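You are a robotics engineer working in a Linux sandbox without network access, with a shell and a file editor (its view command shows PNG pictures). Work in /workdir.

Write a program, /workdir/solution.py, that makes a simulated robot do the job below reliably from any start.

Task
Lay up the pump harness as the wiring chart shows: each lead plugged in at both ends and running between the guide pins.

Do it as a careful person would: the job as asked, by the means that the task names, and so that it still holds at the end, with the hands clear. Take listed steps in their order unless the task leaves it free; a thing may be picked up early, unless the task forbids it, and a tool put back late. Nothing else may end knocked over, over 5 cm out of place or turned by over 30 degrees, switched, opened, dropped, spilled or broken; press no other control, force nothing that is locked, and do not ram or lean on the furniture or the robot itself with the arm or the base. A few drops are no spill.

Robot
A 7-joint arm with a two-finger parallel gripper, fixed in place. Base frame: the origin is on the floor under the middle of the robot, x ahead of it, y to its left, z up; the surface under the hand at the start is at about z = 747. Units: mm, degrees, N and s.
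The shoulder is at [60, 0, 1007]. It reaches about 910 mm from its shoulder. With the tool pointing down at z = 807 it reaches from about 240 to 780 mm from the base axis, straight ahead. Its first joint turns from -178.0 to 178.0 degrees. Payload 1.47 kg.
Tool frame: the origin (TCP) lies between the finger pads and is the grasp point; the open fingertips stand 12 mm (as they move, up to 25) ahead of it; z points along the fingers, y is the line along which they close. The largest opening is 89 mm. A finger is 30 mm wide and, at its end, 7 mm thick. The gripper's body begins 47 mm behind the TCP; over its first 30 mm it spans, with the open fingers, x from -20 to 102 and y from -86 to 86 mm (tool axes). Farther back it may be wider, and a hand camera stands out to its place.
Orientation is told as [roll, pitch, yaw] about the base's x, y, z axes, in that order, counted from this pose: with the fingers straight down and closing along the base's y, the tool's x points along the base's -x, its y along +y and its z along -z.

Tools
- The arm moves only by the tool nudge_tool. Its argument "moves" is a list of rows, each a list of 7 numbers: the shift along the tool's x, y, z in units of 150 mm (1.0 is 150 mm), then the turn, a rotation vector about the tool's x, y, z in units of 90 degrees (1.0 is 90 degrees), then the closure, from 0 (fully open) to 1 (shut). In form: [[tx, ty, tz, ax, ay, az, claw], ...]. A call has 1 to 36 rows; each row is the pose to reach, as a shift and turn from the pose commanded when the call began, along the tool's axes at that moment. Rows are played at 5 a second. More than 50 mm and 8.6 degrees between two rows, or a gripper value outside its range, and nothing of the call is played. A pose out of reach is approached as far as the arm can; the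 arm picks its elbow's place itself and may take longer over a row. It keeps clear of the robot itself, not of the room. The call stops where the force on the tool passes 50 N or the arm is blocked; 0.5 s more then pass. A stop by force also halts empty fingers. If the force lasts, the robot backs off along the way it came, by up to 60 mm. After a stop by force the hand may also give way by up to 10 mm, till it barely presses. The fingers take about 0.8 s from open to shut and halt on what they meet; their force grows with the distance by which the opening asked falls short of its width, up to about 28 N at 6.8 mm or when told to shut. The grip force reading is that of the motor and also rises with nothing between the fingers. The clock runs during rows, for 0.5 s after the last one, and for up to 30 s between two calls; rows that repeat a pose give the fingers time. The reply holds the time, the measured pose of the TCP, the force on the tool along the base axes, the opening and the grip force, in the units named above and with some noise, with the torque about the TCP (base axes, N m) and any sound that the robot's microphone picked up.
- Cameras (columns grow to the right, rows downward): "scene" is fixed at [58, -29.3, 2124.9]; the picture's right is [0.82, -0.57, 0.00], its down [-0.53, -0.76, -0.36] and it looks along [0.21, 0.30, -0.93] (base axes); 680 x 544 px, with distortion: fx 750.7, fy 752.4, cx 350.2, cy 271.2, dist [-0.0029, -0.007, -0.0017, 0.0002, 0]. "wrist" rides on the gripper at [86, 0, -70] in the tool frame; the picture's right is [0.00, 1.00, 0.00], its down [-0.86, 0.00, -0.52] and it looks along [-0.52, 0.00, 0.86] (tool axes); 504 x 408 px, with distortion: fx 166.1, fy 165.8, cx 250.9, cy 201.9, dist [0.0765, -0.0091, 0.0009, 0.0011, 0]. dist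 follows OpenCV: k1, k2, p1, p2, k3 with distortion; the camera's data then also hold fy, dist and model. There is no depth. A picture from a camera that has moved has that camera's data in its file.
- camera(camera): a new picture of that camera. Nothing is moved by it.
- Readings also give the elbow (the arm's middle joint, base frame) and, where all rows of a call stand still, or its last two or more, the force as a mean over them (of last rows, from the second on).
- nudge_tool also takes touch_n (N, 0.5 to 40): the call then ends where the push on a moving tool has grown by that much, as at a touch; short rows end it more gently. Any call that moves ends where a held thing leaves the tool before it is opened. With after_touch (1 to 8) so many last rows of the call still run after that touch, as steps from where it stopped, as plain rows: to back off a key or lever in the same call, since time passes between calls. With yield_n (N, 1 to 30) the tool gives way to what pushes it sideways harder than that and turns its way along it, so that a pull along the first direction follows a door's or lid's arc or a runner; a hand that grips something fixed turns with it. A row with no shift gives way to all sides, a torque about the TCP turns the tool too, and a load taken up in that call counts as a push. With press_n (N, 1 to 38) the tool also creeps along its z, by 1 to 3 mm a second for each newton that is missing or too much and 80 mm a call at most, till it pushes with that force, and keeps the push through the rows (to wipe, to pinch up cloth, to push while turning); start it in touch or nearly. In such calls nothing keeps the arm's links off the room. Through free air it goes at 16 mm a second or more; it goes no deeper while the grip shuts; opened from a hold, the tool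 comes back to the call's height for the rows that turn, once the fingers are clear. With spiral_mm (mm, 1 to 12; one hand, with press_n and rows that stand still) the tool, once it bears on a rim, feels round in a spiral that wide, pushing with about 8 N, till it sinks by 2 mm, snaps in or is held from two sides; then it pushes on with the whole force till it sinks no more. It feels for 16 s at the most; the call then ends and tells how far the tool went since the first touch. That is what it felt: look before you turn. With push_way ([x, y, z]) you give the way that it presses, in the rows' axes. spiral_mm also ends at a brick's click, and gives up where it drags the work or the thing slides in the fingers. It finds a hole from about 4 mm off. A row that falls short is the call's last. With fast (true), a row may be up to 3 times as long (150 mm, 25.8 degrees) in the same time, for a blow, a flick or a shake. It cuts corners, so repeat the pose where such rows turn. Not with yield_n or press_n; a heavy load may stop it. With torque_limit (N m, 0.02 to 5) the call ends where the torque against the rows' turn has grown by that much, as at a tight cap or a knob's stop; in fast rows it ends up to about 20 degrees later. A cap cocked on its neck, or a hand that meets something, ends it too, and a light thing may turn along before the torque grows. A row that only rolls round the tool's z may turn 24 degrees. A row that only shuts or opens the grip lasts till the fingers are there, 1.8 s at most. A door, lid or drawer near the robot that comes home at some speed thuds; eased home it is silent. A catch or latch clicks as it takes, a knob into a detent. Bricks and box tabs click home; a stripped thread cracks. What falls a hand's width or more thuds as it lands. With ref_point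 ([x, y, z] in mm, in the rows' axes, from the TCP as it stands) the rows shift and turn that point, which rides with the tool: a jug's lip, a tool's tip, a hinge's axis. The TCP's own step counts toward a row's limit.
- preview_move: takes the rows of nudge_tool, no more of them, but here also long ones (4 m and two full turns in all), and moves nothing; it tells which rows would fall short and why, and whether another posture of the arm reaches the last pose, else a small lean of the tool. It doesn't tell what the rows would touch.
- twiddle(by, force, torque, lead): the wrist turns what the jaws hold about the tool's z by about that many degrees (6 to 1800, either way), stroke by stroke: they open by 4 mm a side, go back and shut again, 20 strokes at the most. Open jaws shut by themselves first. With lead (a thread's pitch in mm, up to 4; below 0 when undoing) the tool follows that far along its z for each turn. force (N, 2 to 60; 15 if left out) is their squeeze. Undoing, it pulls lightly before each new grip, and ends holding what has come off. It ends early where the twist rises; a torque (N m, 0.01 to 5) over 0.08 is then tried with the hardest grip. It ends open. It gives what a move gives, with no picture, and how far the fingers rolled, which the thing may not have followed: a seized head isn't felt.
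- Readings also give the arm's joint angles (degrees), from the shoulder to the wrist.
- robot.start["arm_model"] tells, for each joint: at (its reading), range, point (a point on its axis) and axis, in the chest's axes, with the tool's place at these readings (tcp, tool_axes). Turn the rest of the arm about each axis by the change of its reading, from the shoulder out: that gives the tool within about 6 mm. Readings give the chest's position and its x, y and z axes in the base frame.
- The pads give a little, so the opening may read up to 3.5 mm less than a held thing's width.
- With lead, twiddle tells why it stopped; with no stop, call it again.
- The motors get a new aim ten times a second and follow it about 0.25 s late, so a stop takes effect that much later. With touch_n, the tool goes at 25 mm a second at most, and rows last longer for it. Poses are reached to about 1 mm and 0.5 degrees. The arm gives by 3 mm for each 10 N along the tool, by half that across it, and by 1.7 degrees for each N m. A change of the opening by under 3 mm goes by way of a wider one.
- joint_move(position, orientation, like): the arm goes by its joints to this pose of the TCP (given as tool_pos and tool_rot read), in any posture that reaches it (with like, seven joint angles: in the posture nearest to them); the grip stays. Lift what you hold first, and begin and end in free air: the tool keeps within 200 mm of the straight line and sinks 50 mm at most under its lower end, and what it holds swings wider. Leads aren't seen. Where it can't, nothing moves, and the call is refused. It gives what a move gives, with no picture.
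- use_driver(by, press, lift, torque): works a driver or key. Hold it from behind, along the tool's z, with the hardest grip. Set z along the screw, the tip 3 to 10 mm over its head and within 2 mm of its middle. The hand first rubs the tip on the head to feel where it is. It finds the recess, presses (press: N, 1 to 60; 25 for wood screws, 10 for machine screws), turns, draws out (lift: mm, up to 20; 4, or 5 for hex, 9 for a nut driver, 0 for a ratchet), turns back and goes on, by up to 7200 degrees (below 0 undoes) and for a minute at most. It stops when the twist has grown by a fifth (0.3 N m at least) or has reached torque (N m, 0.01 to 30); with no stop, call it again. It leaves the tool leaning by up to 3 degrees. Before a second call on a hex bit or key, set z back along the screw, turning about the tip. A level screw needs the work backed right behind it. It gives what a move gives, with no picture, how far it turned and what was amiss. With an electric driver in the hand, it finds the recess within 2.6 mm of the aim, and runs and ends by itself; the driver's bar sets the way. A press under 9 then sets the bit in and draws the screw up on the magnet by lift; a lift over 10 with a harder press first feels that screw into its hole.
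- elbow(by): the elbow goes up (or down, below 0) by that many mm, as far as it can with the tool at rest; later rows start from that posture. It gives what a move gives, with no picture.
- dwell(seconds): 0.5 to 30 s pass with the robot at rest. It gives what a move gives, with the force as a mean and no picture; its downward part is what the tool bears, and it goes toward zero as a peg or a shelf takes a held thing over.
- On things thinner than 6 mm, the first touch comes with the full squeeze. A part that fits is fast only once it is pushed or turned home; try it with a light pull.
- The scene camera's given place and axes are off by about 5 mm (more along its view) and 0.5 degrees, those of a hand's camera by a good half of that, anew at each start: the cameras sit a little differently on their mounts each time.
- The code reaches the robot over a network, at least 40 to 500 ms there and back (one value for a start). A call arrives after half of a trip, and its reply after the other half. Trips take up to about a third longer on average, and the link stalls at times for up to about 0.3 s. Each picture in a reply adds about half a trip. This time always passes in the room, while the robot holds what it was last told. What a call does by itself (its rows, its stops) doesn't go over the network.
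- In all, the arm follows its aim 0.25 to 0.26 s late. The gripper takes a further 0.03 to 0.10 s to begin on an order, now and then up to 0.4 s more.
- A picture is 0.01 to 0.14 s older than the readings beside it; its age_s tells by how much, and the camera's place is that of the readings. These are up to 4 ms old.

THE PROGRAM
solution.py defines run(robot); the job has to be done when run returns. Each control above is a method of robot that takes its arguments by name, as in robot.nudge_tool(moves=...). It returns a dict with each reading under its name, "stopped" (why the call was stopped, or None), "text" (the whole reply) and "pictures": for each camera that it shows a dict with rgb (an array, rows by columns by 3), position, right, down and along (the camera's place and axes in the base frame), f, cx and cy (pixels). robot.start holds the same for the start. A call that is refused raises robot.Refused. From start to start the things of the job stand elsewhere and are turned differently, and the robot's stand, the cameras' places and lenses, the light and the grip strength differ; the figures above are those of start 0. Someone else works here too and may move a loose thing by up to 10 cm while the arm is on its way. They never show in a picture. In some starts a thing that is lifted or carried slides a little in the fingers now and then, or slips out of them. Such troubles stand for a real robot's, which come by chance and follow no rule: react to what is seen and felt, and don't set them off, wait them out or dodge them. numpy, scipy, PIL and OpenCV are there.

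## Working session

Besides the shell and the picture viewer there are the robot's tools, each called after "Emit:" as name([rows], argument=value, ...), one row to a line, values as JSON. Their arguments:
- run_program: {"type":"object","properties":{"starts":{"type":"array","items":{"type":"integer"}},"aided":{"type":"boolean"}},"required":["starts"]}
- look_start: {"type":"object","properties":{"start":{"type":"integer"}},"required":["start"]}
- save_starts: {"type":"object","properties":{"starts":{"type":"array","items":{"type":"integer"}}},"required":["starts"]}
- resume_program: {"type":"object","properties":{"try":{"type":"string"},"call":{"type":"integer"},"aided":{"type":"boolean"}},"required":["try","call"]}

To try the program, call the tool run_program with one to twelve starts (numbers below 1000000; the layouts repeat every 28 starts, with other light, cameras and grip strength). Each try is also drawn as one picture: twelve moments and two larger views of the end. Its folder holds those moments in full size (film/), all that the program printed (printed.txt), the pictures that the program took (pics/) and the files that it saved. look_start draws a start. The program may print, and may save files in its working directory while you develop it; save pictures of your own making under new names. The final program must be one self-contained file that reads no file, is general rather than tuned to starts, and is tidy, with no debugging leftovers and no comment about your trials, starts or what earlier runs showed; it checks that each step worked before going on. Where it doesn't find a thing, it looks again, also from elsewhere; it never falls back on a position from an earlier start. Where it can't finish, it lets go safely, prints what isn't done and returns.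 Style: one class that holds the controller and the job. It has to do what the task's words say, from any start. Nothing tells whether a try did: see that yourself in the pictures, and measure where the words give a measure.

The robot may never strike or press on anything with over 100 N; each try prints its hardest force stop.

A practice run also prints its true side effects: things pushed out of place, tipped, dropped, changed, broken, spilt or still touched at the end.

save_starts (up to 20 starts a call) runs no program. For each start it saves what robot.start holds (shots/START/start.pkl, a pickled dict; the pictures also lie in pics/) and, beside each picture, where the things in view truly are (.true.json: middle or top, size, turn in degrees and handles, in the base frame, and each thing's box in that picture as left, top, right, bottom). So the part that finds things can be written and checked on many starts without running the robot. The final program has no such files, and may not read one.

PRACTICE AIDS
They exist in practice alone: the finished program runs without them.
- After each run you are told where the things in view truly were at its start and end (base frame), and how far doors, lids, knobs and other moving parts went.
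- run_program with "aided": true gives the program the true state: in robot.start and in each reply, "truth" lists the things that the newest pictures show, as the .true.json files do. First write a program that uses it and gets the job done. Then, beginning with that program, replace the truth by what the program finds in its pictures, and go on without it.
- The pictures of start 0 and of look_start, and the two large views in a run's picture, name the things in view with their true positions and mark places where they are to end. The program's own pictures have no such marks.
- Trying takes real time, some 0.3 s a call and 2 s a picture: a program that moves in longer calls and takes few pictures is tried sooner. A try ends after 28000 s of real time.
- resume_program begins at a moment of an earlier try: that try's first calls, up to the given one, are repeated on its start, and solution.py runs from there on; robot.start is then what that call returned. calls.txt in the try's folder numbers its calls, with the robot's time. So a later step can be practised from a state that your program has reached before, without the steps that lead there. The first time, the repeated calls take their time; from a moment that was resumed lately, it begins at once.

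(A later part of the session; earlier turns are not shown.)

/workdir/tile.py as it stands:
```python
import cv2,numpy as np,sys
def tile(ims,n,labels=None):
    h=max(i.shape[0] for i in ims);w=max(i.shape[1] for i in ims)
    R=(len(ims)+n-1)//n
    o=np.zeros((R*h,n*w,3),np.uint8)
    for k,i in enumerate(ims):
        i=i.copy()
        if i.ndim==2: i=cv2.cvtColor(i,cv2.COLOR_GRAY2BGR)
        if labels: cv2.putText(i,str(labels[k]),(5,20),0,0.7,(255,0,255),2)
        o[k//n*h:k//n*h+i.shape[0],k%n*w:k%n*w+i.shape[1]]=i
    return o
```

```bash
cd /workdir && sed -n 1,290p src/p5_job.py
```

```text
# ---------------------------------------------------------------- hand poses

# The fingertips' place; the heading of the camera's side; the fingers' swing toward that side, and to the left.
Pose = namedtuple("Pose", "tip heading tilt roll", defaults=[0.0])

SHOULDER = np.array([60.0, 0.0, 1007.0])
WRIST = 272.0              # from the wrist's centre to the fingertips
LEAN = 10.0                # a plug is held this far off square, to keep the wrist off the table later
JAWS = 26.0                # the opening with which the hand travels and looks
CRUISE_W = 150.0
BACK_OFF = 25.0            # a plug comes down this far outside its socket


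def hand_axes(pose):
    return turn("z", pose.heading) @ turn("x", pose.roll) @ turn("y", -pose.tilt) @ np.diag([1.0, -1.0, -1.0])


def shifted(pose, shift):
    return pose._replace(tip=pose.tip + shift)


def at_height(pose, z):
    return pose._replace(tip=np.r_[pose.tip[:2], z])


def plug_grip(centre, heading, pitch):
    """The hand pose that holds a plug whose cable leaves it with this heading and pitch."""
    return Pose(centre + 5.5 * along(heading, pitch) - 2.4 * along(heading, pitch + 90), heading, pitch - LEAN)


def wrist_of(pose):
    return pose.tip - WRIST * hand_axes(pose)[:, 2] - SHOULDER


def within_reach(pose):
    """Whether the wrist lies comfortably between the arm's folded and stretched lengths."""
    wrist, fingers = wrist_of(pose), hand_axes(pose)[:, 2]
    axial = wrist @ fingers
    return np.hypot(*wrist[:2]) > 175 and np.hypot(axial, np.linalg.norm(wrist - axial * fingers) - 76) < 634


def rolled_to_reach(pose):
    """The pose, with the hand leant sideways as far as it takes to reach it."""
    poses = (pose._replace(roll=sign * roll) for roll in range(0, 26, 2) for sign in (1, -1))
    return next(filter(within_reach, poses), pose)


def unwound(heading, place):
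    """The heading within half a turn of straight outward, where the wrist's last joint has room."""
    outward = heading_of(place - SHOULDER)
    return outward + wrap(heading - outward)


def plain_posture(model, pose):
    """The joint angles with which the arm reaches a pose with its elbow straight up."""
    goal = hand_axes(pose)

    def miss(joints):
        tcp, axes = np.array(model["tcp"], float), np.transpose(model["tool_axes"])
        for point, axis, angle in list(zip(model["point"], model["axis"], joints - model["at"]))[::-1]:
            spin = Rotation.from_rotvec(angle * unit(axis), degrees=True).as_matrix()
            tcp, axes = point + spin @ (tcp - point), spin @ axes
        return np.r_[tcp + SHOULDER * UP + FINGERTIP * axes[:, 2] - pose.tip, 200 * (axes - goal).ravel(), 10 * joints[2]]

    bearing = heading_of(wrist_of(pose))
    limits = np.transpose(model["range"])
    guess = np.clip([bearing, 10, 0, 110, 0, 60, bearing - unwound(pose.heading, pose.tip)], limits[0] + 1, limits[1] - 1)
    return optimize.least_squares(miss, guess, bounds=limits, max_nfev=40).x


def way_between(start, end, stride):
    """Steps (tcp, axes) from one pose to another, bowed outward where the wrist would pass near the shoulder."""
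    radii = [np.hypot(*wrist_of(pose)[:2]) for pose in (start, end)]
    steps, effort = [], [0.0]
    for share in np.linspace(0, 1, 241):
        pose = Pose(*(a + share * (b - a) for a, b in zip(start, end)))
        outward = wrist_of(pose) * [1, 1, 0]
        least = min(230, radii[0] + share * (radii[1] - radii[0]))
        axes = hand_axes(pose)
        tcp = pose.tip + unit(outward) * max(least - np.linalg.norm(outward), 0) - FINGERTIP * axes[:, 2]
        if steps:
            angle = np.linalg.norm(np.subtract(end[1:], start[1:])) / 240
            effort.append(effort[-1] + max(np.linalg.norm(tcp - steps[-1][0]) / stride, angle / 6))
        steps.append((tcp, axes))
    marks = np.linspace(0, effort[-1], int(effort[-1]) + 2)[1:-1]
    return [steps[k] for k in np.searchsorted(effort, marks)] + steps[-1:]


# ---------------------------------------------------------------- the job

class HarnessJob:
    """Controls the arm and lays up the harness.  A step that fails its check raises RuntimeError."""

    def __init__(self, robot):
        self.robot = robot
        self.claw = 0.0
        self.board = None
        self.fix = np.zeros(6)          # the measured error of the hand camera's mounting
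        self.home = set()               # sockets into which a plug has snapped
        self.laid = set()               # leads last seen to run between the pins
        self.side = {}                  # the side of the board (+1 or -1 in v) where each lead was seen
        self.note(robot.start, adopt=True)

    # ------------------------------------------------------------ moving

    def note(self, reply, adopt):
        """Keep a reply; with `adopt`, further rows count from the measured pose."""
        self.reply = reply
        if adopt:
            self.tcp = np.array(reply["tool_pos"], float)
            self.axes = turn("xyz", reply["tool_rot"]) @ TOOL_DOWN

    def pose(self):
        tip = self.tcp + FINGERTIP * self.axes[:, 2]
        heading, roll = unwound(heading_of(self.axes[:, 1]) + 90, tip), -pitch_of(self.axes[:, 1])
        ahead, _, up = self.axes[:, 2] @ turn("z", heading) @ turn("x", roll)
        return Pose(tip, heading, heading_of([-up, ahead]), roll)

    def play(self, steps, **options):
        """Run through (tcp, axes) steps; returns why the arm stopped, or None."""
        for first in range(0, len(steps), 36):
            part = steps[first:first + 36]
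            rows = [[*(self.axes.T @ (tcp - self.tcp) / 150).tolist(),
                     *(Rotation.from_matrix(self.axes.T @ axes).as_rotvec(degrees=True) / 90).tolist(), self.claw]
                    for tcp, axes in part]
            reply = self.robot.nudge_tool(moves=rows, **options)
            self.tcp, self.axes = part[-1]
            astray = np.linalg.norm(self.tcp - reply["tool_pos"]) > 6
            short = "out of reach" in reply["text"]
            self.note(reply, adopt=bool(reply["stopped"]) or "press_n" in options or astray or short)
            if reply["stopped"] or (short and astray):
                return reply["stopped"] or "out of reach"
        return None

    def steps_through(self, poses, stride):
        steps, last = [], self.pose()
        for pose in poses:
            pose = pose._replace(heading=unwound(pose.heading, pose.tip))
            steps += way_between(last, pose, stride)
            last = pose
        return steps

    def jump(self, pose):
        """Go to a pose by the joints, ending with the elbow up; returns whether the arm could."""
        axes = hand_axes(pose)
        try:
            reply = self.robot.joint_move(
                position=(pose.tip - FINGERTIP * axes[:, 2]).tolist(),
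                orientation=Rotation.from_matrix(axes @ TOOL_DOWN).as_euler("xyz", degrees=True).tolist(),
                like=plain_posture(self.robot.start["arm_model"], pose).tolist())
        except self.robot.Refused:
            return False
        self.note(reply, adopt=True)
        return not reply["stopped"]

    def move(self, *poses, stride=36.0):
        """Go through these poses in free air; high up, an elbow that has drifted sideways is set right on the way."""
        steps = self.steps_through(poses, stride)
        steps += steps[-1:]
        size = -(-len(steps) // (1 + len(steps) // 15))
        for first in range(0, len(steps), size):
            if abs(self.reply["joint angles"][2]) > 30 and self.pose().tip[2] > SOCKET_Z + CRUISE_W - 30:
                self.jump(self.pose())
            stopped = self.play(steps[first:first + size])
            if stopped:
                raise RuntimeError(f"the arm was stopped ({stopped})")

    def feel(self, *poses, limit=5.0, stride=5.0):
        """Go through these poses slowly, ending at a touch; returns how far short of the last one it ended."""
        self.note(self.reply, adopt=True)
        self.play(self.steps_through(poses, stride), touch_n=limit)
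        return float(np.linalg.norm(self.pose().tip - poses[-1].tip))

    def travel(self, pose, stride=36.0):
        """Go to a pose by way of a height that clears the board and its leads."""
        now = self.pose()
        height = max(self.board.origin[2] + CRUISE_W, min(now.tip[2], pose.tip[2]))
        self.move(*(at_height(p, height) for p in (now, pose) if p.tip[2] < height - 1), pose, stride=stride)

    def face(self, bearing, heading):
        """Bring the hand to rest high over the table, in this direction from the robot."""
        pose = Pose(SHOULDER * [1, 1, 0] + 330 * along(bearing) + 1085 * UP, heading, 0.0)
        if not self.jump(pose):
            self.play(self.steps_through([pose], 30))

    def grip(self, opening):
        """Set the fingers; returns the opening that they reach."""
        claw = float(1 - opening / 89)
        if claw != self.claw:
            self.claw = claw
            self.play([(self.tcp, self.axes)] * 2)
        return self.reply["opening"]

    def on_board(self, u, v, w, heading, tilt=0.0):
        return Pose(to_base(self.board, [u, v, w]), self.board.yaw + heading, tilt)

    def withdraw(self):
        """After a failed step: let go, draw the fingers out backward and rise clear."""
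        self.note(self.reply, adopt=True)
        self.grip(max(self.reply["opening"], 18))
        now = self.pose()
        if now.tip[2] < self.board.origin[2] + CRUISE_W - 5:
            back = shifted(now, -35 * self.axes[:, 2])
            self.play(self.steps_through([back, at_height(back, self.board.origin[2] + CRUISE_W)], 15))
        self.grip(JAWS)
        self.face(heading_of(self.board.origin - SHOULDER), self.board.yaw)

    # ------------------------------------------------------------ looking

    def picture(self):
        picture = self.robot.camera(camera="wrist")["pictures"]["wrist"]
        return corrected(make_view(picture, self.reply["opening"]), self.fix)

    def look_from(self, u, v, w, heading, tilt):
        """A picture with the camera at this place over the board, or as near to it as the arm reaches."""
        pose = self.on_board(u, v, w, heading, tilt)
        pose = shifted(pose, hand_axes(pose) @ ([0, 0, FINGERTIP] - CAMERA))
        outward = unit(wrist_of(pose) * [1, 1, 0])
        poses = (shifted(pose, sign * size * outward) for size in range(0, 300, 10) for sign in (1, -1))
        self.travel(next(filter(within_reach, poses), pose))
        return self.picture()

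    def survey(self, middle=0.0):
        """Pictures from above the corners and the centre of the stretch of bench around v = `middle`."""
        v = 100 * (np.sign(to_board(self.board, self.tcp)[1] - middle) or 1)
        return [self.look_from(u, middle + v, w, 0, tilt) for u, v, w, tilt in
                ((-40, v, 250, 24), (115, v, 245, -6), (40, 0, 225, -6), (115, -v, 245, -6), (-40, -v, 250, 24))]

    def look_beside(self, side, reach=(230, 370)):
        """Pictures of the bench on one side of the board."""
        return [self.look_from(-35, side * v, 245, 0, 12) for v in reach]

    def find_board(self):
        """Find the board, then measure it and the hand camera's mounting from the socket holes."""
        pictures = self.robot.start["pictures"]
        views = [make_view(pictures["scene"]), make_view(pictures["wrist"], self.reply["opening"])]
        self.grip(JAWS)
        self.move(at_height(self.pose(), 1100))
        for bearing in (20, -25, 65, -70, 110, None):
            score, board = max(map(spot_board, views), key=lambda found: found[0])
            if score > .33:
                break
            if bearing is None:
                raise RuntimeError("the board was not found")
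            self.face(bearing, bearing)
            views = [self.picture(), make_view(self.robot.camera(camera="scene")["pictures"]["scene"])]
        self.board = board
        self.face(heading_of(board.origin - SHOULDER), board.yaw)
        for rise in (0, -15, 15):
            views = [self.look_from(-20, 0, 230, 0, 22)]
            score, board = spot_board(views[0])
            if score > .33:
                self.board = board
            for side in (1, -1):
                views.append(self.look_from(-30, 100 * side, 180 + rise, 0, 25))
                views.append(self.look_from(-35, 280 * side, 150 + rise, -75 * side, 70))
                views.append(self.look_from(0, 165 * side, 180 + rise, -90 * side, 31))
            board, fix, used = fit_board(views, self.board)
            if used >= 18:
                self.board, self.fix = board, fix
                return
        raise RuntimeError("the sockets could not be measured")

    def choose_lead(self, colours):
        """The lead to do next: one that lies on top, has clear plugs and is near the board."""
        sides = {self.side[colour] for colour in colours} if self.side.keys() >= set(colours) else {1, -1}
        costs = {colour: 100.0 for colour in colours}
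        for side in sorted(sides, key=lambda side: -side * to_board(self.board, self.tcp)[1]):
            views = self.look_beside(side)
            over = sum((lies_across(view, self.board, side) for view in views), Counter())
            for colour in colours:
                plugs = [plug for plug in find_plugs(views, colour, self.board) if plug.fit > .55][:2]
                if plugs:
                    offset = np.mean([to_board(self.board, plug.centre)[1] for plug in plugs])
                    cost = (abs(offset) / 300 + 2 - len(plugs) + sum(8 * crowding(views, colour, plug) for plug in plugs)
                            + sum(2 * (over[other, colour] > over[colour, other] + 2) for other in colours))
                    if cost < costs[colour]:
                        costs[colour], self.side[colour] = cost, 1 if offset > 0 else -1
            self.debug_log("OVER", over, costs)
        return min(colours, key=costs.get)

    def seek_plugs(self, colour, count):
        """The lead's loose plugs, as many as `count`, and the pictures that show them."""
        side = self.side.get(colour, 1)
        best = [], None
        for where, reach in ((side, (230, 370) if count == 2 else (170, 290)), (side, (60, 190)),
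                             (side, (400, 530)), (-side, (200, 370))):
            views = self.look_beside(where, reach)
            plugs = find_plugs(views, colour, self.board)[:count]
            self.debug_plug(colour, *plugs)
```

```bash
cd /workdir && sed -n 290,560p src/p5_job.py
```

```text
            self.debug_plug(colour, *plugs)
            if sum(plug.fit for plug in plugs) > sum(plug.fit for plug in best[0]):
                best = plugs, views
            if len(plugs) == count and plugs[-1].fit > .58:
                break
        return best

    def measure_plug(self, colour, plug):
        """Look closely from both sides and from right over the plug, ending there."""
        place = to_board(self.board, plug.centre)
        near_board = abs(place[0]) < 190 and abs(place[1]) < 270
        height = max(plug.centre[2] + 80, self.board.origin[2] + (85 if near_board else 0))
        above = rolled_to_reach(at_height(plug_grip(plug.centre, plug.heading, 20 if near_board else 0), height))
        left = along(plug.heading + 90)
        asides = [shifted(above, side * 70 * left - 20 * along(plug.heading)) for side in (1, -1)]
        asides = [pose if max(abs(to_board(self.board, pose.tip)[:2]) - [120, 170]) > 0
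                  else at_height(pose, max(height, self.board.origin[2] + 125)) for pose in asides]
        views = []
        for pose in [*filter(within_reach, asides), above]:
            (self.move if views else self.travel)(pose)
            views.append(self.picture())
        floor = self.board.origin[2] + ground(to_board(self.board, plug.centre - 18 * along(plug.heading)))
        start = [*plug.centre, plug.heading]
        flat = refine_plug(views, colour, [*start, 0], [3, 3, 0, 8, 0], floor)
        resting = refine_plug(views, colour, [*start, plug.pitch], [3, 3, 0, 8, 14], floor)
        free = refine_plug(views, colour, [*start, plug.pitch], [3, 3, 4, 8, 14])
        self.debug_measure(colour, plug, len(views), flat, resting, free)
        return max((flat.fit + .06, 0, flat), (resting.fit + .03, 1, resting), (free.fit, 2, free))[2]

    # ------------------------------------------------------------ plugging in

    def take(self, colour, plug):
        """Grip a loose plug across its body and lift it; returns False if it is no longer there."""
        plug = self.measure_plug(colour, plug)
        if plug.fit < .5:
            return False
        if not -25 < plug.pitch < 60:
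            raise RuntimeError(f"the {colour} plug stands too steeply")
        pose = rolled_to_reach(plug_grip(plug.centre, plug.heading, plug.pitch))
        self.grip(18)
        self.move(shifted(pose, -45 * hand_axes(pose)[:, 2]))
        if self.feel(pose) > 3.5:
            raise RuntimeError(f"the fingers met something beside the {colour} plug")
        if not 10.3 < self.grip(0) < 13.5:
            raise RuntimeError(f"the fingers did not close on the {colour} plug alone")
        self.move(shifted(pose, 100 * UP), stride=20)
        return True

    def socket_pose(self, name, lift, back=0.0):
        """The hand pose with the held plug `lift` above home and `back` outside it, swung toward the robot as reach asks."""
        side = np.sign(SOCKETS[name][1])
        centre = to_base(self.board, SOCKETS[name] + UP * SEATED_W)
        poses = [plug_grip(centre, self.board.yaw - side * (90 - swing), 90) for swing in range(6, 48, 2)]
        pose = next((pose for pose in poses if within_reach(shifted(pose, -BACK_OFF * along(pose.heading)))), poses[-1])
        return shifted(pose, lift * UP - back * along(pose.heading))

    def carry(self, name, other):
        """Bring the held plug up beside its socket, lifting its cable over what stands on the board."""
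        goal = self.socket_pose(name, 50, BACK_OFF)
        start = at_height(self.pose(), self.board.origin[2] + CRUISE_W - 15)
        over = at_height(self.socket_pose(name, 0), start.tip[2])._replace(tilt=20.0)
        if other in self.home:
            inward = to_base(self.board, SOCKETS[other]) - start.tip
            start = shifted(start, unit(inward * [1, 1, 0]) * max(np.hypot(*inward[:2]) - 320, 0))
            span = np.linalg.norm(SOCKETS[name] - SOCKETS[other])
            over = at_height(over, self.board.origin[2] + SEATED_W + np.sqrt(max(350 ** 2 - span ** 2, 140 ** 2)))
        self.move(start, over, shifted(goal, 25 * UP), goal, stride=28)

    def push_home(self, name, spiral):
        """From beside the socket, set the plug on its hole and press it in; returns whether it snapped."""
        hover = self.socket_pose(name, 14.5)
        if self.feel(self.socket_pose(name, 16.5, BACK_OFF), self.socket_pose(name, 16.5)) > 4:
            return False
        self.feel(hover)
        self.play([(self.tcp, self.axes)] * 3, press_n=20, spiral_mm=spiral, push_way=(-self.axes[2]).tolist())
        if "snap" not in self.reply["text"] and self.pose().tip[2] < hover.tip[2] - 8:
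            self.feel(shifted(self.pose(), -7 * UP), limit=22, stride=1)
        return "snap" in self.reply["text"]

    def plug_in(self, name):
        for spiral in (5, 9):
            if not 10.3 < self.reply["opening"] < 13.5:
                raise RuntimeError("the plug slipped from the fingers")
            if self.push_home(name, spiral):
                self.home.add(name)
                self.grip(20)
                self.move(self.socket_pose(name, 7, 36), stride=15)
                self.grip(JAWS)
                return
            self.debug_snap()
            self.move(shifted(self.pose(), 20 * UP), self.socket_pose(name, 40, BACK_OFF), stride=8)
        raise RuntimeError(f"the plug did not snap into socket {name}")

    def free_spot(self, views, colour):
        """A pose low over clear bench, within the lead's reach, at which to lay a plug down."""
        side = self.side.get(colour, 1)
        plane = grid(np.arange(-260, 121, 4.0), side * np.arange(120, 561, 4.0), [TABLE_W + 3])[:, :, 0]
        clutter = []
        for view in views:
            at = project(view, to_base(self.board, plane))
            busy = (sample(view.strength, at) > .3) | (sample(view.dark, at) > .4)
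            clutter.append(np.where(sample(view.clear, at) > .9, busy, .5))
        room = 4 * ndimage.distance_transform_edt((np.mean(clutter, axis=0) < .45) & (ground(plane) < BOARD_W))
        u, v = plane[..., 0], abs(plane[..., 1])
        merit = np.minimum(room, 55) - np.hypot(u + 60, v - 250) / 10 - 1000 * ((u < -110) | (u > 0) | (v < 225))
        spots = (self.on_board(*plane.reshape(-1, 3)[k], 0) for k in np.argsort(-merit.ravel()))
        return next(filter(within_reach, spots))

    def set_down(self, pose):
        """Lower what the fingers hold at this pose, let go and rise."""
        self.travel(shifted(pose, 45 * UP + 25 * -along(pose.heading)), stride=24)
        self.feel(shifted(pose, 12 * UP), pose, limit=4)
        self.grip(18)
        self.move(shifted(self.pose(), 70 * UP), stride=15)
        self.grip(JAWS)

    def take_cable(self, colour, place, heading, pitch):
        """Grip a cable at a place on its course, given in board coordinates; returns whether the hand is turned round."""
        turned = abs(wrap(self.board.yaw + heading - heading_of(to_base(self.board, place) - SHOULDER))) > 115
        pose = rolled_to_reach(self.on_board(*place[:2], max(place[2] - 5, ground(place)), heading + 180 * turned,
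                                             float(np.clip(-pitch if turned else pitch, -20, 20))))
        self.travel(shifted(pose, 40 * UP))
        self.grip(18)
        self.feel(pose, limit=3)
        if not 1 < self.grip(0) < 5.5:
            raise RuntimeError(f"the fingers did not close on the {colour} cable alone")
        return turned

    def tease_out(self, colour, plugs, views):
        """Move a plug that cannot be gripped to clear bench, by its cable."""
        spot = self.free_spot(views, colour)
        boots = [to_board(self.board, plug.centre + 23 * along(plug.heading, plug.pitch)) for plug in plugs]
        boots += [SOCKETS[name] + UP * BOOT_TOP_W for name in WIRING[colour] if name in self.home]
        if not boots:
            raise RuntimeError(f"the {colour} lead was not found")
        middle = float(np.clip(boots[0][1], -380, 380)) if plugs else 200.0 * self.side.get(colour, 1)
        found = carve(self.survey(middle), self.board, middle)
        path = trace(*found[colour], boots[0])
        if path is None:
            raise RuntimeError(f"the {colour} cable could not be followed")
        path = path if plugs else path[::-1]
        others = np.vstack([PINS] + [cells[support > .8][::3] for other, (cells, support) in found.items() if other != colour])
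        k, heading, pitch = hold_on(path, range(11, min(len(path) - 8, 90)), others, lambda k, _: k / 8)
        self.debug_log("TEASE", len(path), k, path[k], heading, pitch, to_board(self.board, spot.tip))
        turned = self.take_cable(colour, path[k], heading, pitch)
        self.move(shifted(self.pose(), 50 * UP), stride=15)
        self.set_down(shifted(spot, min(2 * k + 23, 110) * along(self.board.yaw))._replace(heading=self.board.yaw + 180 * turned))

    def connect(self, colour):
        """Plug in whichever ends of the lead are loose, the far row's first, which draws the lead across the board."""
        number, letter = WIRING[colour]
        for name, other in ((letter, number), (number, letter))[::self.side.get(colour, 1)]:
            stuck = False
            for _ in range(6):
                if name in self.home:
                    break
                try:
                    plugs, views = self.seek_plugs(colour, 1 if other in self.home else 2)
                    if len(plugs) == 2:
                        # The left plug of the loop goes to the numbered row: that leaves the cable untwisted.
                        left = np.cross(UP, along(plugs[0].heading) + along(plugs[1].heading))
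                        plugs.sort(key=lambda plug: plug.centre @ left, reverse=name == number)
                    if stuck or not plugs:
                        stuck = False
                        self.tease_out(colour, plugs, views or self.look_beside(self.side.get(colour, 1)))
                        continue
                    stuck = True
                    taken = self.take(colour, plugs[0])
                    stuck = False
                    if taken:
                        self.carry(name, other)
                        try:
                            self.plug_in(name)
                        except RuntimeError as error:
                            if self.reply["opening"] < 8:
                                raise
                            print(f"{colour}: {error}")
                            self.set_down(self.free_spot(views, colour)._replace(tilt=-LEAN))
                except RuntimeError as error:
                    print(f"{colour}: {error}")
                    self.debug_snap()
                    self.withdraw()
            if name not in self.home:
                return

    # ------------------------------------------------------------ laying in

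    def courses(self):
        """Trace every lead that is plugged in at both ends, from its numbered socket on, in board coordinates."""
        found = carve(self.survey(), self.board, 0)
        paths = {colour: trace(*found[colour], *(SOCKETS[name] + UP * BOOT_TOP_W for name in names))
                 for colour, names in WIRING.items() if self.home >= set(names)}
        self.debug_paths(paths)
        return paths

    def lay_in(self, colour, paths, bias):
        """Take the cable beside the point that is to lie in the guide, `bias` past its middle, and lower it between the pins."""
        path = paths[colour]
        first, second = (np.linalg.norm(SOCKETS[name]) for name in WIRING[colour])
        middle = len(path) + (first - second) / 2 + bias
        others = np.vstack([PINS] + [p for other, p in paths.items() if other != colour and p is not None])
        k, heading, pitch = hold_on(path, range(int(middle / 2) - 32, int(middle / 2) + 33), others,
                                    lambda k, heading: abs(abs(2 * k - middle) - 22) / 6 + abs(wrap(heading + 90)) / 60)
        v = np.copysign(np.clip(abs(middle - 2 * k), 22, 36), middle - 2 * k)
        self.debug_log("GRASP", colour, 2 * len(path), round(middle), 2 * k, path[k].round(), round(heading), round(pitch), "v", round(v))
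        turned = self.take_cable(colour, path[k], heading, pitch)
        now = self.pose()
        over = self.on_board(0, v, PIN_TOP_W + 15, 90 if turned else -90)
        height = max(over.tip[2], now.tip[2] + 8)
        self.feel(at_height(now, height), at_height(over, height), over, limit=4, stride=10)
        self.feel(at_height(over, self.board.origin[2] - 12), limit=4)
        self.debug_snap()
        self.grip(14)
        self.move(shifted(self.pose(), 70 * UP), stride=12)
        self.grip(JAWS)

    def route(self, rounds, height):
        """Lay in leads until all that are plugged in are seen to pass between the pins below this height."""
        tries = Counter()
        for remaining in range(rounds, -1, -1):
            try:
                paths = self.courses()
                self.laid = {colour for colour, path in paths.items() if in_guide(path, PIN_TOP_W - 5)}
                astray = [colour for colour, path in paths.items() if path is not None and not in_guide(path, height)]
                if not astray or not remaining:
                    return
                colour = min(astray, key=lambda colour: tries[colour])
                tries[colour] += 1
                self.lay_in(colour, paths, (0, 18, -18)[(tries[colour] - 1) % 3])
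            except RuntimeError as error:
                print(error)
                self.withdraw()

    # ------------------------------------------------------------ the whole job

    def run(self):
        try:
            self.find_board()
            self.debug_log(self.board, self.fix.round(2))
            waiting = list(WIRING)
            while waiting:
                colour = self.choose_lead(waiting) if len(waiting) > 1 else waiting[0]
                waiting.remove(colour)
                self.debug_log("LEAD", colour)
                self.connect(colour)
                self.route(4, NECK_W + 4)
            self.route(6, NECK_W - 2)
            self.withdraw()
        except RuntimeError as error:
            print(error)
        print("home", "".join(sorted(self.home)), "laid", sorted(self.laid))


def run(robot):
    HarnessJob(robot).run()
```

```bash
cd /workdir && cat dv.py t11.py mock.py lg.sh; ls runs | tail -30; nproc
```

```text
import glob,json,pickle,time
for f in sorted(glob.glob('/workdir/src/p[1-4]*.py')): exec(compile(open(f).read(),f,'exec'))
from tile import tile
def loadpic(f):
    p=json.load(open(f.replace('.png','.json')));p['rgb']=cv2.imread(f)[...,::-1].copy();return p
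def rundir(r): return sorted(glob.glob('/workdir/runs/*'))[-1] if r=='-' else sorted(glob.glob('/workdir/runs/'+r+'*'))[0]
def bgr(p,g=None):
    i=p['rgb'][...,::-1].astype(float);return np.clip(i*(g or 130/max(60,np.median(i))),0,255).astype(np.uint8).copy()
def plot_cells(C,paths=None,k=1.6):
    BG={'red':(0,0,255),'blue':(255,80,0),'yellow':(0,220,220),'green':(0,200,0),'black':(200,200,200)}
    top=np.zeros((int(460*k),int(460*k),3),np.uint8);side=np.zeros((int(230*k),int(460*k),3),np.uint8);end=side.copy()
    T=lambda p:(int((230-p[1])*k),int((220-p[0])*k));S=lambda p:(int((230-p[1])*k),int((185-p[2])*k));E=lambda p:(int((240+p[0])*k),int((185-p[2])*k))
    for c,(cells,s) in C.items():
        for i in np.argsort(s):
            q=tuple(int(x*min(1,(s[i]-.3)/.6)) for x in BG[c])
            for im,F in((top,T),(side,S),(end,E)):cv2.circle(im,F(cells[i]),2,q,-1)
    for c,p in (paths or {}).items():
        if p is not None:
            for im,F in((top,T),(side,S),(end,E)):cv2.polylines(im,[np.array([F(x) for x in p])],False,BG[c] if not C else (255,255,255),2 if not C else 1)
    for s in SOCKETS.values():cv2.circle(top,T(s),5,(255,0,255),1)
    for u in(-13,13):
        cv2.circle(top,T([u,0,0]),5,(0,140,255),1);cv2.polylines(end,[np.array([E([u,0,-17]),E([u,0,10]),E([u*.4,0,23.5]),E([u*1.2,0,35])])],False,(0,140,255),1)
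    cv2.line(side,S([0,175,-21]),S([0,-175,-21]),(90,90,90));cv2.line(end,E([115,175,-21]),E([-115,-175,-21]),(90,90,90))
    return np.hstack([top,np.vstack([side,end])[:top.shape[0]]])
import os
def picfiles(d): return [f for f in sorted(glob.glob(d+'/pics/*.png'),key=lambda f:int(os.path.basename(f).split('_')[0])) if not os.path.basename(f).startswith('000')]
def survey(run,i,N=5):
    d=rundir(run);board,fix,old,pic=pickle.load(open(sorted(glob.glob(d+'/paths*.pkl'))[i],'rb'))[:4]
    fs=picfiles(d)[pic-N:pic];P=[loadpic(f) for f in fs]
    return board,old,P,[corrected(make_view(p,26),fix) for p in P]
"""t11 run idx...: re-trace stored surveys; prints crossings; draws overlay of the last. env Z=zoom on guide, C=colour cells"""
from dv import *
import sys,os
BG={'red':(0,0,255),'blue':(255,80,0),'yellow':(0,220,220),'green':(0,200,0),'black':(255,255,255)}
d=rundir(sys.argv[1]);pk=sorted(glob.glob(d+'/paths*.pkl'))
N=int(os.environ.get('N',5));Z=int(os.environ.get('Z',0));COL=os.environ.get('C')
for i in map(int,sys.argv[2:]):
    board,fix,old,pic=pickle.load(open(pk[i],'rb'))[:4]
    fs=[f for f in sorted(glob.glob(d+'/pics/*.png'),key=lambda f:int(os.path.basename(f).split('_')[0])) if not os.path.basename(f).startswith('000')][pic-N:pic]
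    V=[corrected(make_view(loadpic(f),26),fix) for f in fs]
    t=time.time();C=carve(V,board,0);t1=time.time()
    P={c:trace(*C[c],*(SOCKETS[n]+UP*BOOT_TOP_W for n in WIRING[c])) for c in old}
    print(i,'%.1f %.1f'%(t1-t,time.time()-t1),len(C['red'][0]),{c:None if p is None else (2*len(p),crossings(p).round().astype(int).tolist()) for c,p in P.items()})
ims=[]
for f,v in zip(fs,V):
    k=4 if Z else 1;im=cv2.resize(bgr(loadpic(f)),None,fx=k,fy=k,interpolation=cv2.INTER_CUBIC)
    for c,p in P.items():
        if p is not None and (Z or c==COL):
            for x in ((project(v,to_base(board,p))+.5)*k-.5)[::2 if Z else 4]:
                q=tuple(int(round(a)) for a in x)
                if Z: cv2.circle(im,q,2,(0,0,0),-1)
                cv2.circle(im,q,1,BG[c] if Z else (255,0,255),-1)
    if Z: x,y=(project(v,to_base(board,[0,0,10]))*k).astype(int);im=np.pad(im,((400,400),(400,400),(0,0)))[y+200:y+600,x+150:x+650]
    else: im=im[:300]
    ims.append(im)
im=tile(ims,3)
if COL:
    b=plot_cells({COL:C[COL]},{COL:P.get(COL)},1.2);im=np.vstack([im,np.pad(b,((0,0),(0,im.shape[1]-b.shape[1]),(0,0)))])
cv2.imwrite('v/a.png',im)
"""Smoke test: follows the rows exactly, shows the nearest stored picture."""
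import sys,glob,json,pickle,cv2,numpy as np,os,runpy,random
from scipy.spatial.transform import Rotation as R
run=glob.glob('/workdir/runs/'+sys.argv[1]+'*')[0]; flaky=len(sys.argv)>2
random.seed(int(sys.argv[2]) if flaky else 0)
def load(f):
    p=json.load(open(f.replace('.png','.json')));p['rgb']=cv2.imread(f)[...,::-1].copy();return p
P=[load(f) for f in sorted(glob.glob(run+'/pics/*wrist.png'))];S=load(run+'/pics/000_scene.png')
D=np.diag([-1.,1,-1])
class Refused(Exception):pass
class Robot:
    Refused=Refused
    def __init__(s):
        s.p=np.array([327.9,372.6,1020.7]);s.R=D.copy();s.op=88.;s.t=0;s.start=dict(s.rep(),pictures={'scene':S,'wrist':P[0]},arm_model=pickle.load(open('/workdir/shots/0/start.pkl','rb'))['arm_model'])
    def rep(s,text=''):
        return {'stopped':None,'text':text,'clock':s.t,'tool_pos':s.p.tolist(),'tool_rot':R.from_matrix(s.R@D).as_euler('xyz',degrees=True).tolist(),'opening':s.op,'contact_force':[0,0,0],'joint angles':[0,0,random.choice([0,0,60]),0,0,0,0],'elbow':[0,0,1300]}
    def nudge_tool(s,moves,**k):
        json.dumps([moves,k]);assert 1<=len(moves)<=36
        last=np.zeros(7)
        for m in np.array(moves):
            d=np.linalg.norm(m[:3]-last[:3])*150;a=np.degrees((R.from_rotvec(last[3:6]*90,degrees=True).inv()*R.from_rotvec(m[3:6]*90,degrees=True)).magnitude())
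            assert d<=50 and a<=8.6 and 0<=m[6]<=1,(d,a,m[6]);last=m
        s.p=s.p+s.R@last[:3]*150;s.R=s.R@R.from_rotvec(last[3:6]*90,degrees=True).as_matrix();s.t+=len(moves)/5+.5
        f=sys._getframe();names=[]
        while f: names.append(f.f_code.co_name);f=f.f_back
        if last[6]<1: s.op=89*(1-last[6])
        elif 'grip' in names: s.op=0. if flaky and random.random()<.3 else 3. if 'take_cable' in names else 12.
        return s.rep('snap' if 'press_n' in k and not(flaky and random.random()<.6) else '')
    def joint_move(s,position,orientation,like):
        json.dumps([position,orientation,like]);s.p=np.array(position);s.R=R.from_euler('xyz',orientation,degrees=True).as_matrix()@D;return s.rep()
    def elbow(s,by):return s.rep()
    def dwell(s,seconds):return s.rep()
    def camera(s,camera):
        c=s.p+s.R@[86,0,-70];a=s.R@[-.52,0,.86]
        r=s.rep();del r['opening']
        return dict(r,pictures={camera:S if camera=='scene' else min(P,key=lambda p:np.linalg.norm(c-p['position'])+150*np.linalg.norm(a-p['along'])+100*np.linalg.norm(s.R[:,1]-p['right']))})
os.makedirs('/tmp/mock',exist_ok=True);os.chdir('/tmp/mock')
r=Robot();runpy.run_path('/workdir/solution.py')['run'](r);print('time',r.t)
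#!/bin/bash
# lg.sh run pattern before after max
d=$(ls -d runs/${1}* | head -1)
sed 's/;elbow: \[[^]]*\]//; s/; the commanded pose[^[]*/ /; s/the force on the tool changed by as much as was asked/TOUCH/; s/;mean force[^;]*//; s/out of reach, approached as far as the arm can/OOR/; s/\.[0-9]\([],]\)/\1/g; s/, / /g; s/nudge //' $d/log.txt | grep -v '\. pic' | grep -E -B${3:-0} -A${4:-0} -m${5:-99} "$2" | cut -c1-${W:-230}
016_start20
016_start25
016_start6
016_start9
017_start1
017_start10
017_start14
017_start16
017_start17
017_start19
017_start20
017_start6
018_start1
018_start16
018_start18
018_start20
018_start4
018_start9
019_start1
019_start18
019_start4
019_start9
020_start0
020_start1
020_start10
020_start16
020_start18
020_start4
020_start6
020_start9
2
```

View /workdir/start0/pics/000_scene.png

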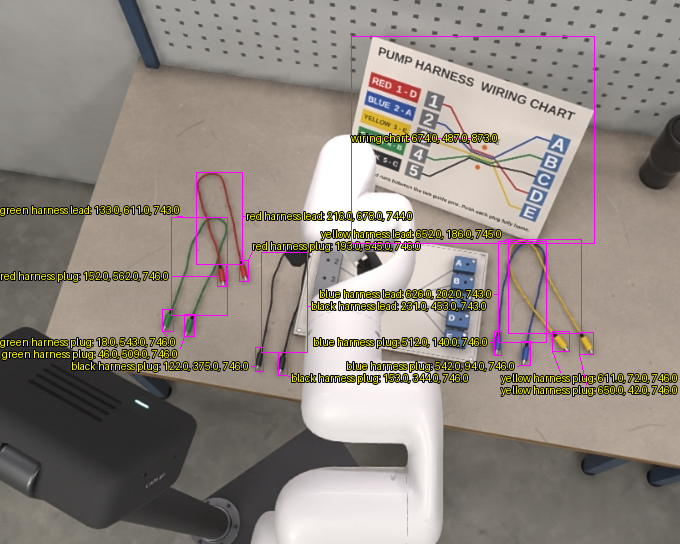

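```bash
cd /workdir && ls runs/020_start9 runs/020_start9/film && cp -r src src_v3 && W=200 ./lg.sh 020_start9 '.' | sed -n 1,140p
```

```text
runs/020_start9:
calls.txt
film
film.png
log.txt
meas016.pkl
meas021.pkl
meas027.pkl
meas047.pkl
meas052.pkl
meas072.pkl
meas077.pkl
meas107.pkl
meas112.pkl
meas128.pkl
meas133.pkl
paths032.pkl
paths038.pkl
paths057.pkl
paths063.pkl
paths082.pkl
paths088.pkl
paths094.pkl
paths100.pkl
paths117.pkl
paths123.pkl
paths138.pkl
paths144.pkl
paths149.pkl
pics
printed.txt
solution.py

runs/020_start9/film:
00_0s.png
01_37s.png
02_92s.png
03_136s.png
04_190s.png
05_264s.png
06_416s.png
07_577s.png
08_715s.png
09_840s.png
10_1038s.png
11_1175s.png
  . 1 2s 2  P: [531 -47 1020];F: [0 -0 0];op: 26.6 [-110 -50 74 105 48 92 138]
  . 2 5s joint 0  P: [532 -46 1019];F: [-0 0 0];op: 26.6 [-10 -1 4 109 0 72 174]
  . 3 7s 4  P: [531 -48 1125];F: [-0 -0 0];op: 26.6 [-10 0 4 90 0 89 174]
  . 4 11s joint 0  P: [387 37 1110];F: [0 -0 0];op: 26.6 [7 -28 0 120 0 88 8]
  . 5 14s 8  P: [404 48 906];F: [-0 -0 -0];op: 26.6 [5 -34 5 166 -4 27 15]
  . 7 17s 9  P: [399 148 853];F: [0 -0 -0];op: 26.6 [-1 -20 30 166 -9 10 38]
  . 9 21s 12  P: [425 236 938];F: [0 0 0];op: 26.6 [-42 -42 89 132 -12 52 100]
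  . 10 24s joint 0  P: [425 237 938];F: [0 0 -0];op: 26.6 [41 4 16 128 -54 74 130]
  . 11 28s 11  P: [451 295 818];F: [0 -0 -0];op: 26.6 [52 54 9 79 -50 108 150]
  . 13 31s 8  P: [466 273 939];F: [-1 0 0];op: 26.6 [41 31 13 86 -37 101 142]
  . 14 33s 7  P: [477 253 848];F: [0 -0 0];op: 26.6 [32 27 12 101 -28 76 146]
  . 16 37s 12  P: [429 82 944];F: [-0 0 0];op: 26.6 [21 -25 2 150 -33 46 83]
  . 17 40s 11  P: [399 -49 853];F: [-0 0 0];op: 26.6 [19 -29 -43 170 -48 12 21]
  . 19 44s 12  P: [425 -137 937];F: [-0 0 -0];op: 26.6 [40 -79 -82 148 -38 47 -55]
  . 20 48s joint 0  P: [425 -136 937];F: [0 0 -0];op: 26.6 [-45 -12 -1 145 60 65 -127]
  . 21 51s 11  P: [452 -194 819];F: [0 0 0];op: 26.6 [-50 40 -3 104 50 94 -153]
  . 23 54s 8  P: [467 -172 940];F: [-0 -0 0];op: 26.6 [-41 16 -2 107 37 90 -138]
  . 24 56s 7  P: [477 -152 849];F: [0 0 0];op: 26.6 [-33 17 1 118 28 66 -138]
namespace(origin=array([474.96797686  49.90633257 773.29463547]) yaw=-0.0302821363010784) [-0.06  0.14  0.    1.04  3.04  0.98]
  . 26 60s 11  P: [419 -167 947];F: [-1 0 -0];op: 26.6 [-36 -16 1 139 27 55 -95]
  . 27 63s 10  P: [370 -180 932];F: [0 0 0];op: 26.6 [-48 -27 14 151 18 47 -47]
  . 29 66s 7  P: [369 -320 931];F: [0 1 -0];op: 26.6 [-53 -7 3 133 14 47 -59]
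OVER Counter() {'red': 100 'blue': np.float64(1.5283969521123) 'yellow': np.float64(1.37700087537966) 'green': 100 'black': 100.0}
  . 31 72s 10  P: [369 0 947];F: [-0 -0 -0];op: 26.6 [-33 -48 30 158 29 57 -23]
  . 32 73s joint 0  P: [370 -0 947];F: [-0 0 0];op: 26.6 [0 -42 0 159 0 51 0]
  . 33 76s 10  P: [370 280 931];F: [-0 -0 0];op: 26.6 [8 -16 37 139 2 45 43]
  . 35 79s joint 0  P: [370 280 932];F: [0 0 0];op: 26.6 [46 -13 0 139 -12 46 53]
  . 36 82s 7  P: [370 419 930];F: [-0 0 0];op: 26.6 [50 8 8 116 -15 51 66]
OVER Counter({('green' 'red'): 19}) {'red': np.float64(4.03959723941888) 'blue': np.float64(1.5283969521123) 'yellow': np.float64(1.37700087537966) 'green': np.float64(1.4449365230566755) 'black': np.
LEAD black
  . 38 86s 7  P: [370 279 931];F: [-0 -0 0];op: 26.6 [43 -13 2 140 -12 46 53]
  . 40 89s 7  P: [370 420 930];F: [-0 -0 0];op: 26.6 [47 8 10 116 -15 51 66]
PLUG black fit 0.87 at [-115.  259.  -27.] h -9 p -9 ERR along 0.3 side -0.3 z 0.7 head -2 tilt 90
PLUG black fit 0.87 at [-120.  215.  -28.] h -8 p -4 ERR along -0.3 side -0.6 z -0.3 head -1 tilt 90
  . 42 92s 7  P: [346 335 882];F: [-0 -0 0];op: 26.6 [44 -2 9 135 -13 42 70]
  . 44 95s 5  P: [326 196 882];F: [0 0 0];op: 26.6 [42 -25 -2 158 -13 41 58]
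  . 46 97s 4  P: [356 264 882];F: [0 -0 -0];op: 26.6 [44 -10 2 145 -12 40 62]
PLUG black fit 0.91 at [-121.  215.  -28.] h -8 p 0 ERR along -0.8 side -0.2 z -0.2 head -1 tilt 90
PLUG black fit 0.93 at [-121.  215.  -26.] h -8 p -7 ERR along -0.7 side -0.2 z 1.2 head -1 tilt 90
PLUG black fit 0.93 at [-121.  215.  -27.] h -8 p -6 ERR along -0.7 side -0.2 z 0.7 head -1 tilt 90
  . 48 99s 2  P: [356 264 882];F: [0 -0 1];op: 18.5 [44 -10 2 145 -12 40 62]
  . 49 101s 5  P: [372 261 811];F: [0 -0 0];op: 18.5 [41 8 -4 135 10 45 37]
  . 50 104s 9 {'touch_n': 5.0} P: [363 263 767];F: [0 -0 0];op: 18.5 [41 14 -2 136 13 38 36]
  . 51 106s 2  P: [363 263 768];F: [-0 0 0];op: 12.0 [41 14 -2 136 13 38 36]
  . 52 108s 6  P: [364 263 868];F: [-0 0 -0];op: 12.0 [40 0 -3 133 9 54 40]
  . 53 111s 11  P: [412 99 933];F: [-0 0 -0];op: 12.0 [36 -22 -20 144 -8 53 -13]
  . 54 114s 11  P: [472 -99 921];F: [0 0 0];op: 12.0 [72 -19 -96 125 13 63 -113]
  . 55 118s 10  P: [468 -132 845];F: [-0 -0 0];op: 12.0 [87 -64 -122 106 15 80 -124]
  . 56 121s 13 {'touch_n': 5.0} P: [472 -107 811];F: [0 0 -0];op: 12.0 [89 -68 -124 108 13 76 -126]
  . 57 123s 1 {'touch_n': 5.0} P: [472 -106 809];F: [0 -0 -0];op: 12.0 [89 -68 -124 108 13 75 -126]
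  . 58 127s 3 {'press_n': 20} P: [473 -107 792];F: [-0 -0 0];op: 12.0;the tool went since the first touch: [0 -1 -8];heard: snap;stopped in row 3: it sank and bears again or is held from two sides [91
  . 59 128s 2  P: [473 -107 792];F: [-1 -0 0];op: 20.2 [91 -73 -126 103 12 78 -127]
  . 60 130s 4  P: [468 -143 802];F: [0 0 -0];op: 20.2 [89 -71 -125 101 10 80 -126]
  . 61 132s 2  P: [468 -142 802];F: [0 0 0];op: 25.8 [89 -71 -125 101 10 81 -126]
  . 62 136s 13  P: [412 30 938];F: [-0 1 -1];op: 25.8 [20 -43 -30 169 41 24 -87]
  . 63 137s joint 0  P: [412 29 939];F: [-0 0 -0];op: 25.8 [-10 -37 -1 166 66 40 -104]
  . 64 141s 12  P: [371 220 933];F: [-0 -0 0];op: 25.8 [-26 -44 59 145 39 55 7]
  . 66 144s joint 0  P: [370 219 931];F: [0 0 -0];op: 25.8 [37 -21 1 147 -10 45 45]
  . 67 146s 7  P: [370 340 933];F: [-0 -0 0];op: 25.8 [40 -4 11 130 -12 47 58]
PLUG black fit 0.88 at [-95. 215. -23.] h -60 p 37 ERR along 0.2 side -0.6 z -0.9 head 27 tilt 67
  . 69 150s 8  P: [409 324 949];F: [-0 -0 -0];op: 25.8 [37 2 10 118 -13 60 93]
  . 70 152s 7  P: [431 314 883];F: [0 0 -0];op: 25.8 [36 10 9 118 -14 54 113]
  . 72 154s 5  P: [310 245 883];F: [0 -0 -0];op: 25.8 [38 -14 12 146 -9 51 115]
  . 74 157s 4  P: [381 263 883];F: [0 -0 0];op: 25.8 [34 -2 9 134 -12 51 112]
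PLUG black fit 0.54 at [-95. 214. -28.] h -66 p 0 ERR along 0.5 side -0.5 z -5.2 head 21 tilt 67
PLUG black fit 0.89 at [-95. 214. -22.] h -65 p 26 ERR along 0.9 side -0.3 z 0.6 head 21 tilt 67
PLUG black fit 0.89 at [-95. 214. -23.] h -65 p 28 ERR along 0.5 side -0.4 z -0.4 head 22 tilt 67
  . 76 159s 2  P: [380 263 883];F: [-0 -0 0];op: 18.0 [34 -2 10 134 -12 51 112]
  . 77 161s 3  P: [375 276 819];F: [-0 -0 -0];op: 18.0 [36 9 11 133 -22 47 129]
  . 78 164s 10 {'touch_n': 5.0} P: [379 264 776];F: [-0 -0 0];op: 18.0 [36 14 9 134 -26 41 132]
  . 79 165s 2  P: [379 264 776];F: [1 0 0];op: 11.7 [36 14 9 134 -26 40 132]
  . 80 168s 6  P: [379 264 876];F: [-0 0 -1];op: 11.7 [35 1 11 131 -18 55 123]
  . 81 171s 10  P: [396 206 976];F: [0 -0 -0];op: 11.7 [34 4 15 113 -28 91 140]
  . 82 174s 9  P: [393 232 845];F: [0 1 -0];op: 0.2;stopped in row 9: the held thing left the tool [53 48 7 90 -43 115 157]
!! black: the arm was stopped (stopped in row 9: the held thing left the tool 
  . 84 176s 2  P: [393 232 846];F: [0 -0 0];op: 18.1 [53 48 7 90 -43 115 157]
  . 85 179s 9  P: [389 266 927];F: [0 -0 -0];op: 18.1 [57 44 6 83 -44 125 150]
  . 86 180s 2  P: [390 266 927];F: [0 0 1];op: 26.0 [57 44 6 83 -44 125 150]
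  . 87 184s joint 0  P: [387 39 1110];F: [-0 -0 0];op: 26.0 [7 -28 0 120 0 88 7]
  . 88 187s 9  P: [369 220 932];F: [0 0 1];op: 26.0 [13 -24 25 147 4 45 35]
  . 90 190s 7  P: [370 340 932];F: [0 0 -0];op: 26.0 [12 -6 38 130 -8 47 56]
PLUG black fit 0.77 at [-112.   51.  -12.] h -24 p 1 ERR along 0.6 side 0.0 z 1.2 head 0 tilt 88
  . 92 193s joint 0  P: [371 339 931];F: [0 0 0];op: 26.0 [40 -4 11 130 -11 47 58]
  . 93 195s 8  P: [373 173 923];F: [0 -0 -0];op: 26.0 [29 -23 4 148 -9 49 62]
  . 95 198s 6  P: [316 44 883];F: [0 -0 -0];op: 26.0 [21 -46 -8 171 -16 49 49]
  . 97 201s 4  P: [363 101 883];F: [0 0 -0];op: 26.0 [25 -28 -4 160 -13 42 55]
PLUG black fit 0.42 at [-117.   53.  -28.] h -23 p 0 ERR along -4.8 side -0.1 z -14.2 head 1 tilt 88
PLUG black fit 0.63 at [-116.   52.  -20.] h -25 p 31 ERR along -2.8 side -0.0 z -6.6 head -1 tilt 88
PLUG black fit 0.78 at [-112.   51.  -14.] h -24 p 2 ERR along 1.0 side 0.1 z -0.2 head -0 tilt 88
  . 99 203s 2  P: [363 100 883];F: [0 -0 -0];op: 17.7 [25 -28 -4 160 -14 42 55]
  . 100 205s 5  P: [376 94 827];F: [1 -0 0];op: 17.7 [29 -8 -15 151 4 44 36]
  . 101 208s 10 {'touch_n': 5.0} P: [370 96 782];F: [0 -0 0];op: 17.7 [30 -1 -15 153 8 35 32]
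  . 102 210s 2  P: [371 96 782];F: [1 -0 -0];op: 12.1 [30 -1 -15 152 9 35 31]
  . 103 212s 6  P: [371 96 881];F: [0 -0 -0];op: 12.1 [28 -16 -13 147 2 55 38]
  . 104 215s 13  P: [396 181 1011];F: [-0 0 0];op: 12.1 [21 -13 15 123 -13 78 118]
  . 105 219s 13  P: [394 231 844];F: [-0 0 0];op: 12.1 [46 50 17 90 -47 119 161]
  . 106 222s 12 {'touch_n': 5.0} P: [397 207 812];F: [-0 -0 -0];op: 12.1 [44 51 16 94 -48 114 163]
  . 107 223s 1 {'touch_n': 5.0} P: [396 206 809];F: [0 0 0];op: 12.1 [44 52 15 94 -48 114 163]
  . 108 228s 3 {'press_n': 20} P: [396 208 794];F: [0 -0 0];op: 12.1;the tool went since the first touch: [0 1 -7];heard: snap;stopped in row 3: it sank and bears again or is held from two sides [46 5
```

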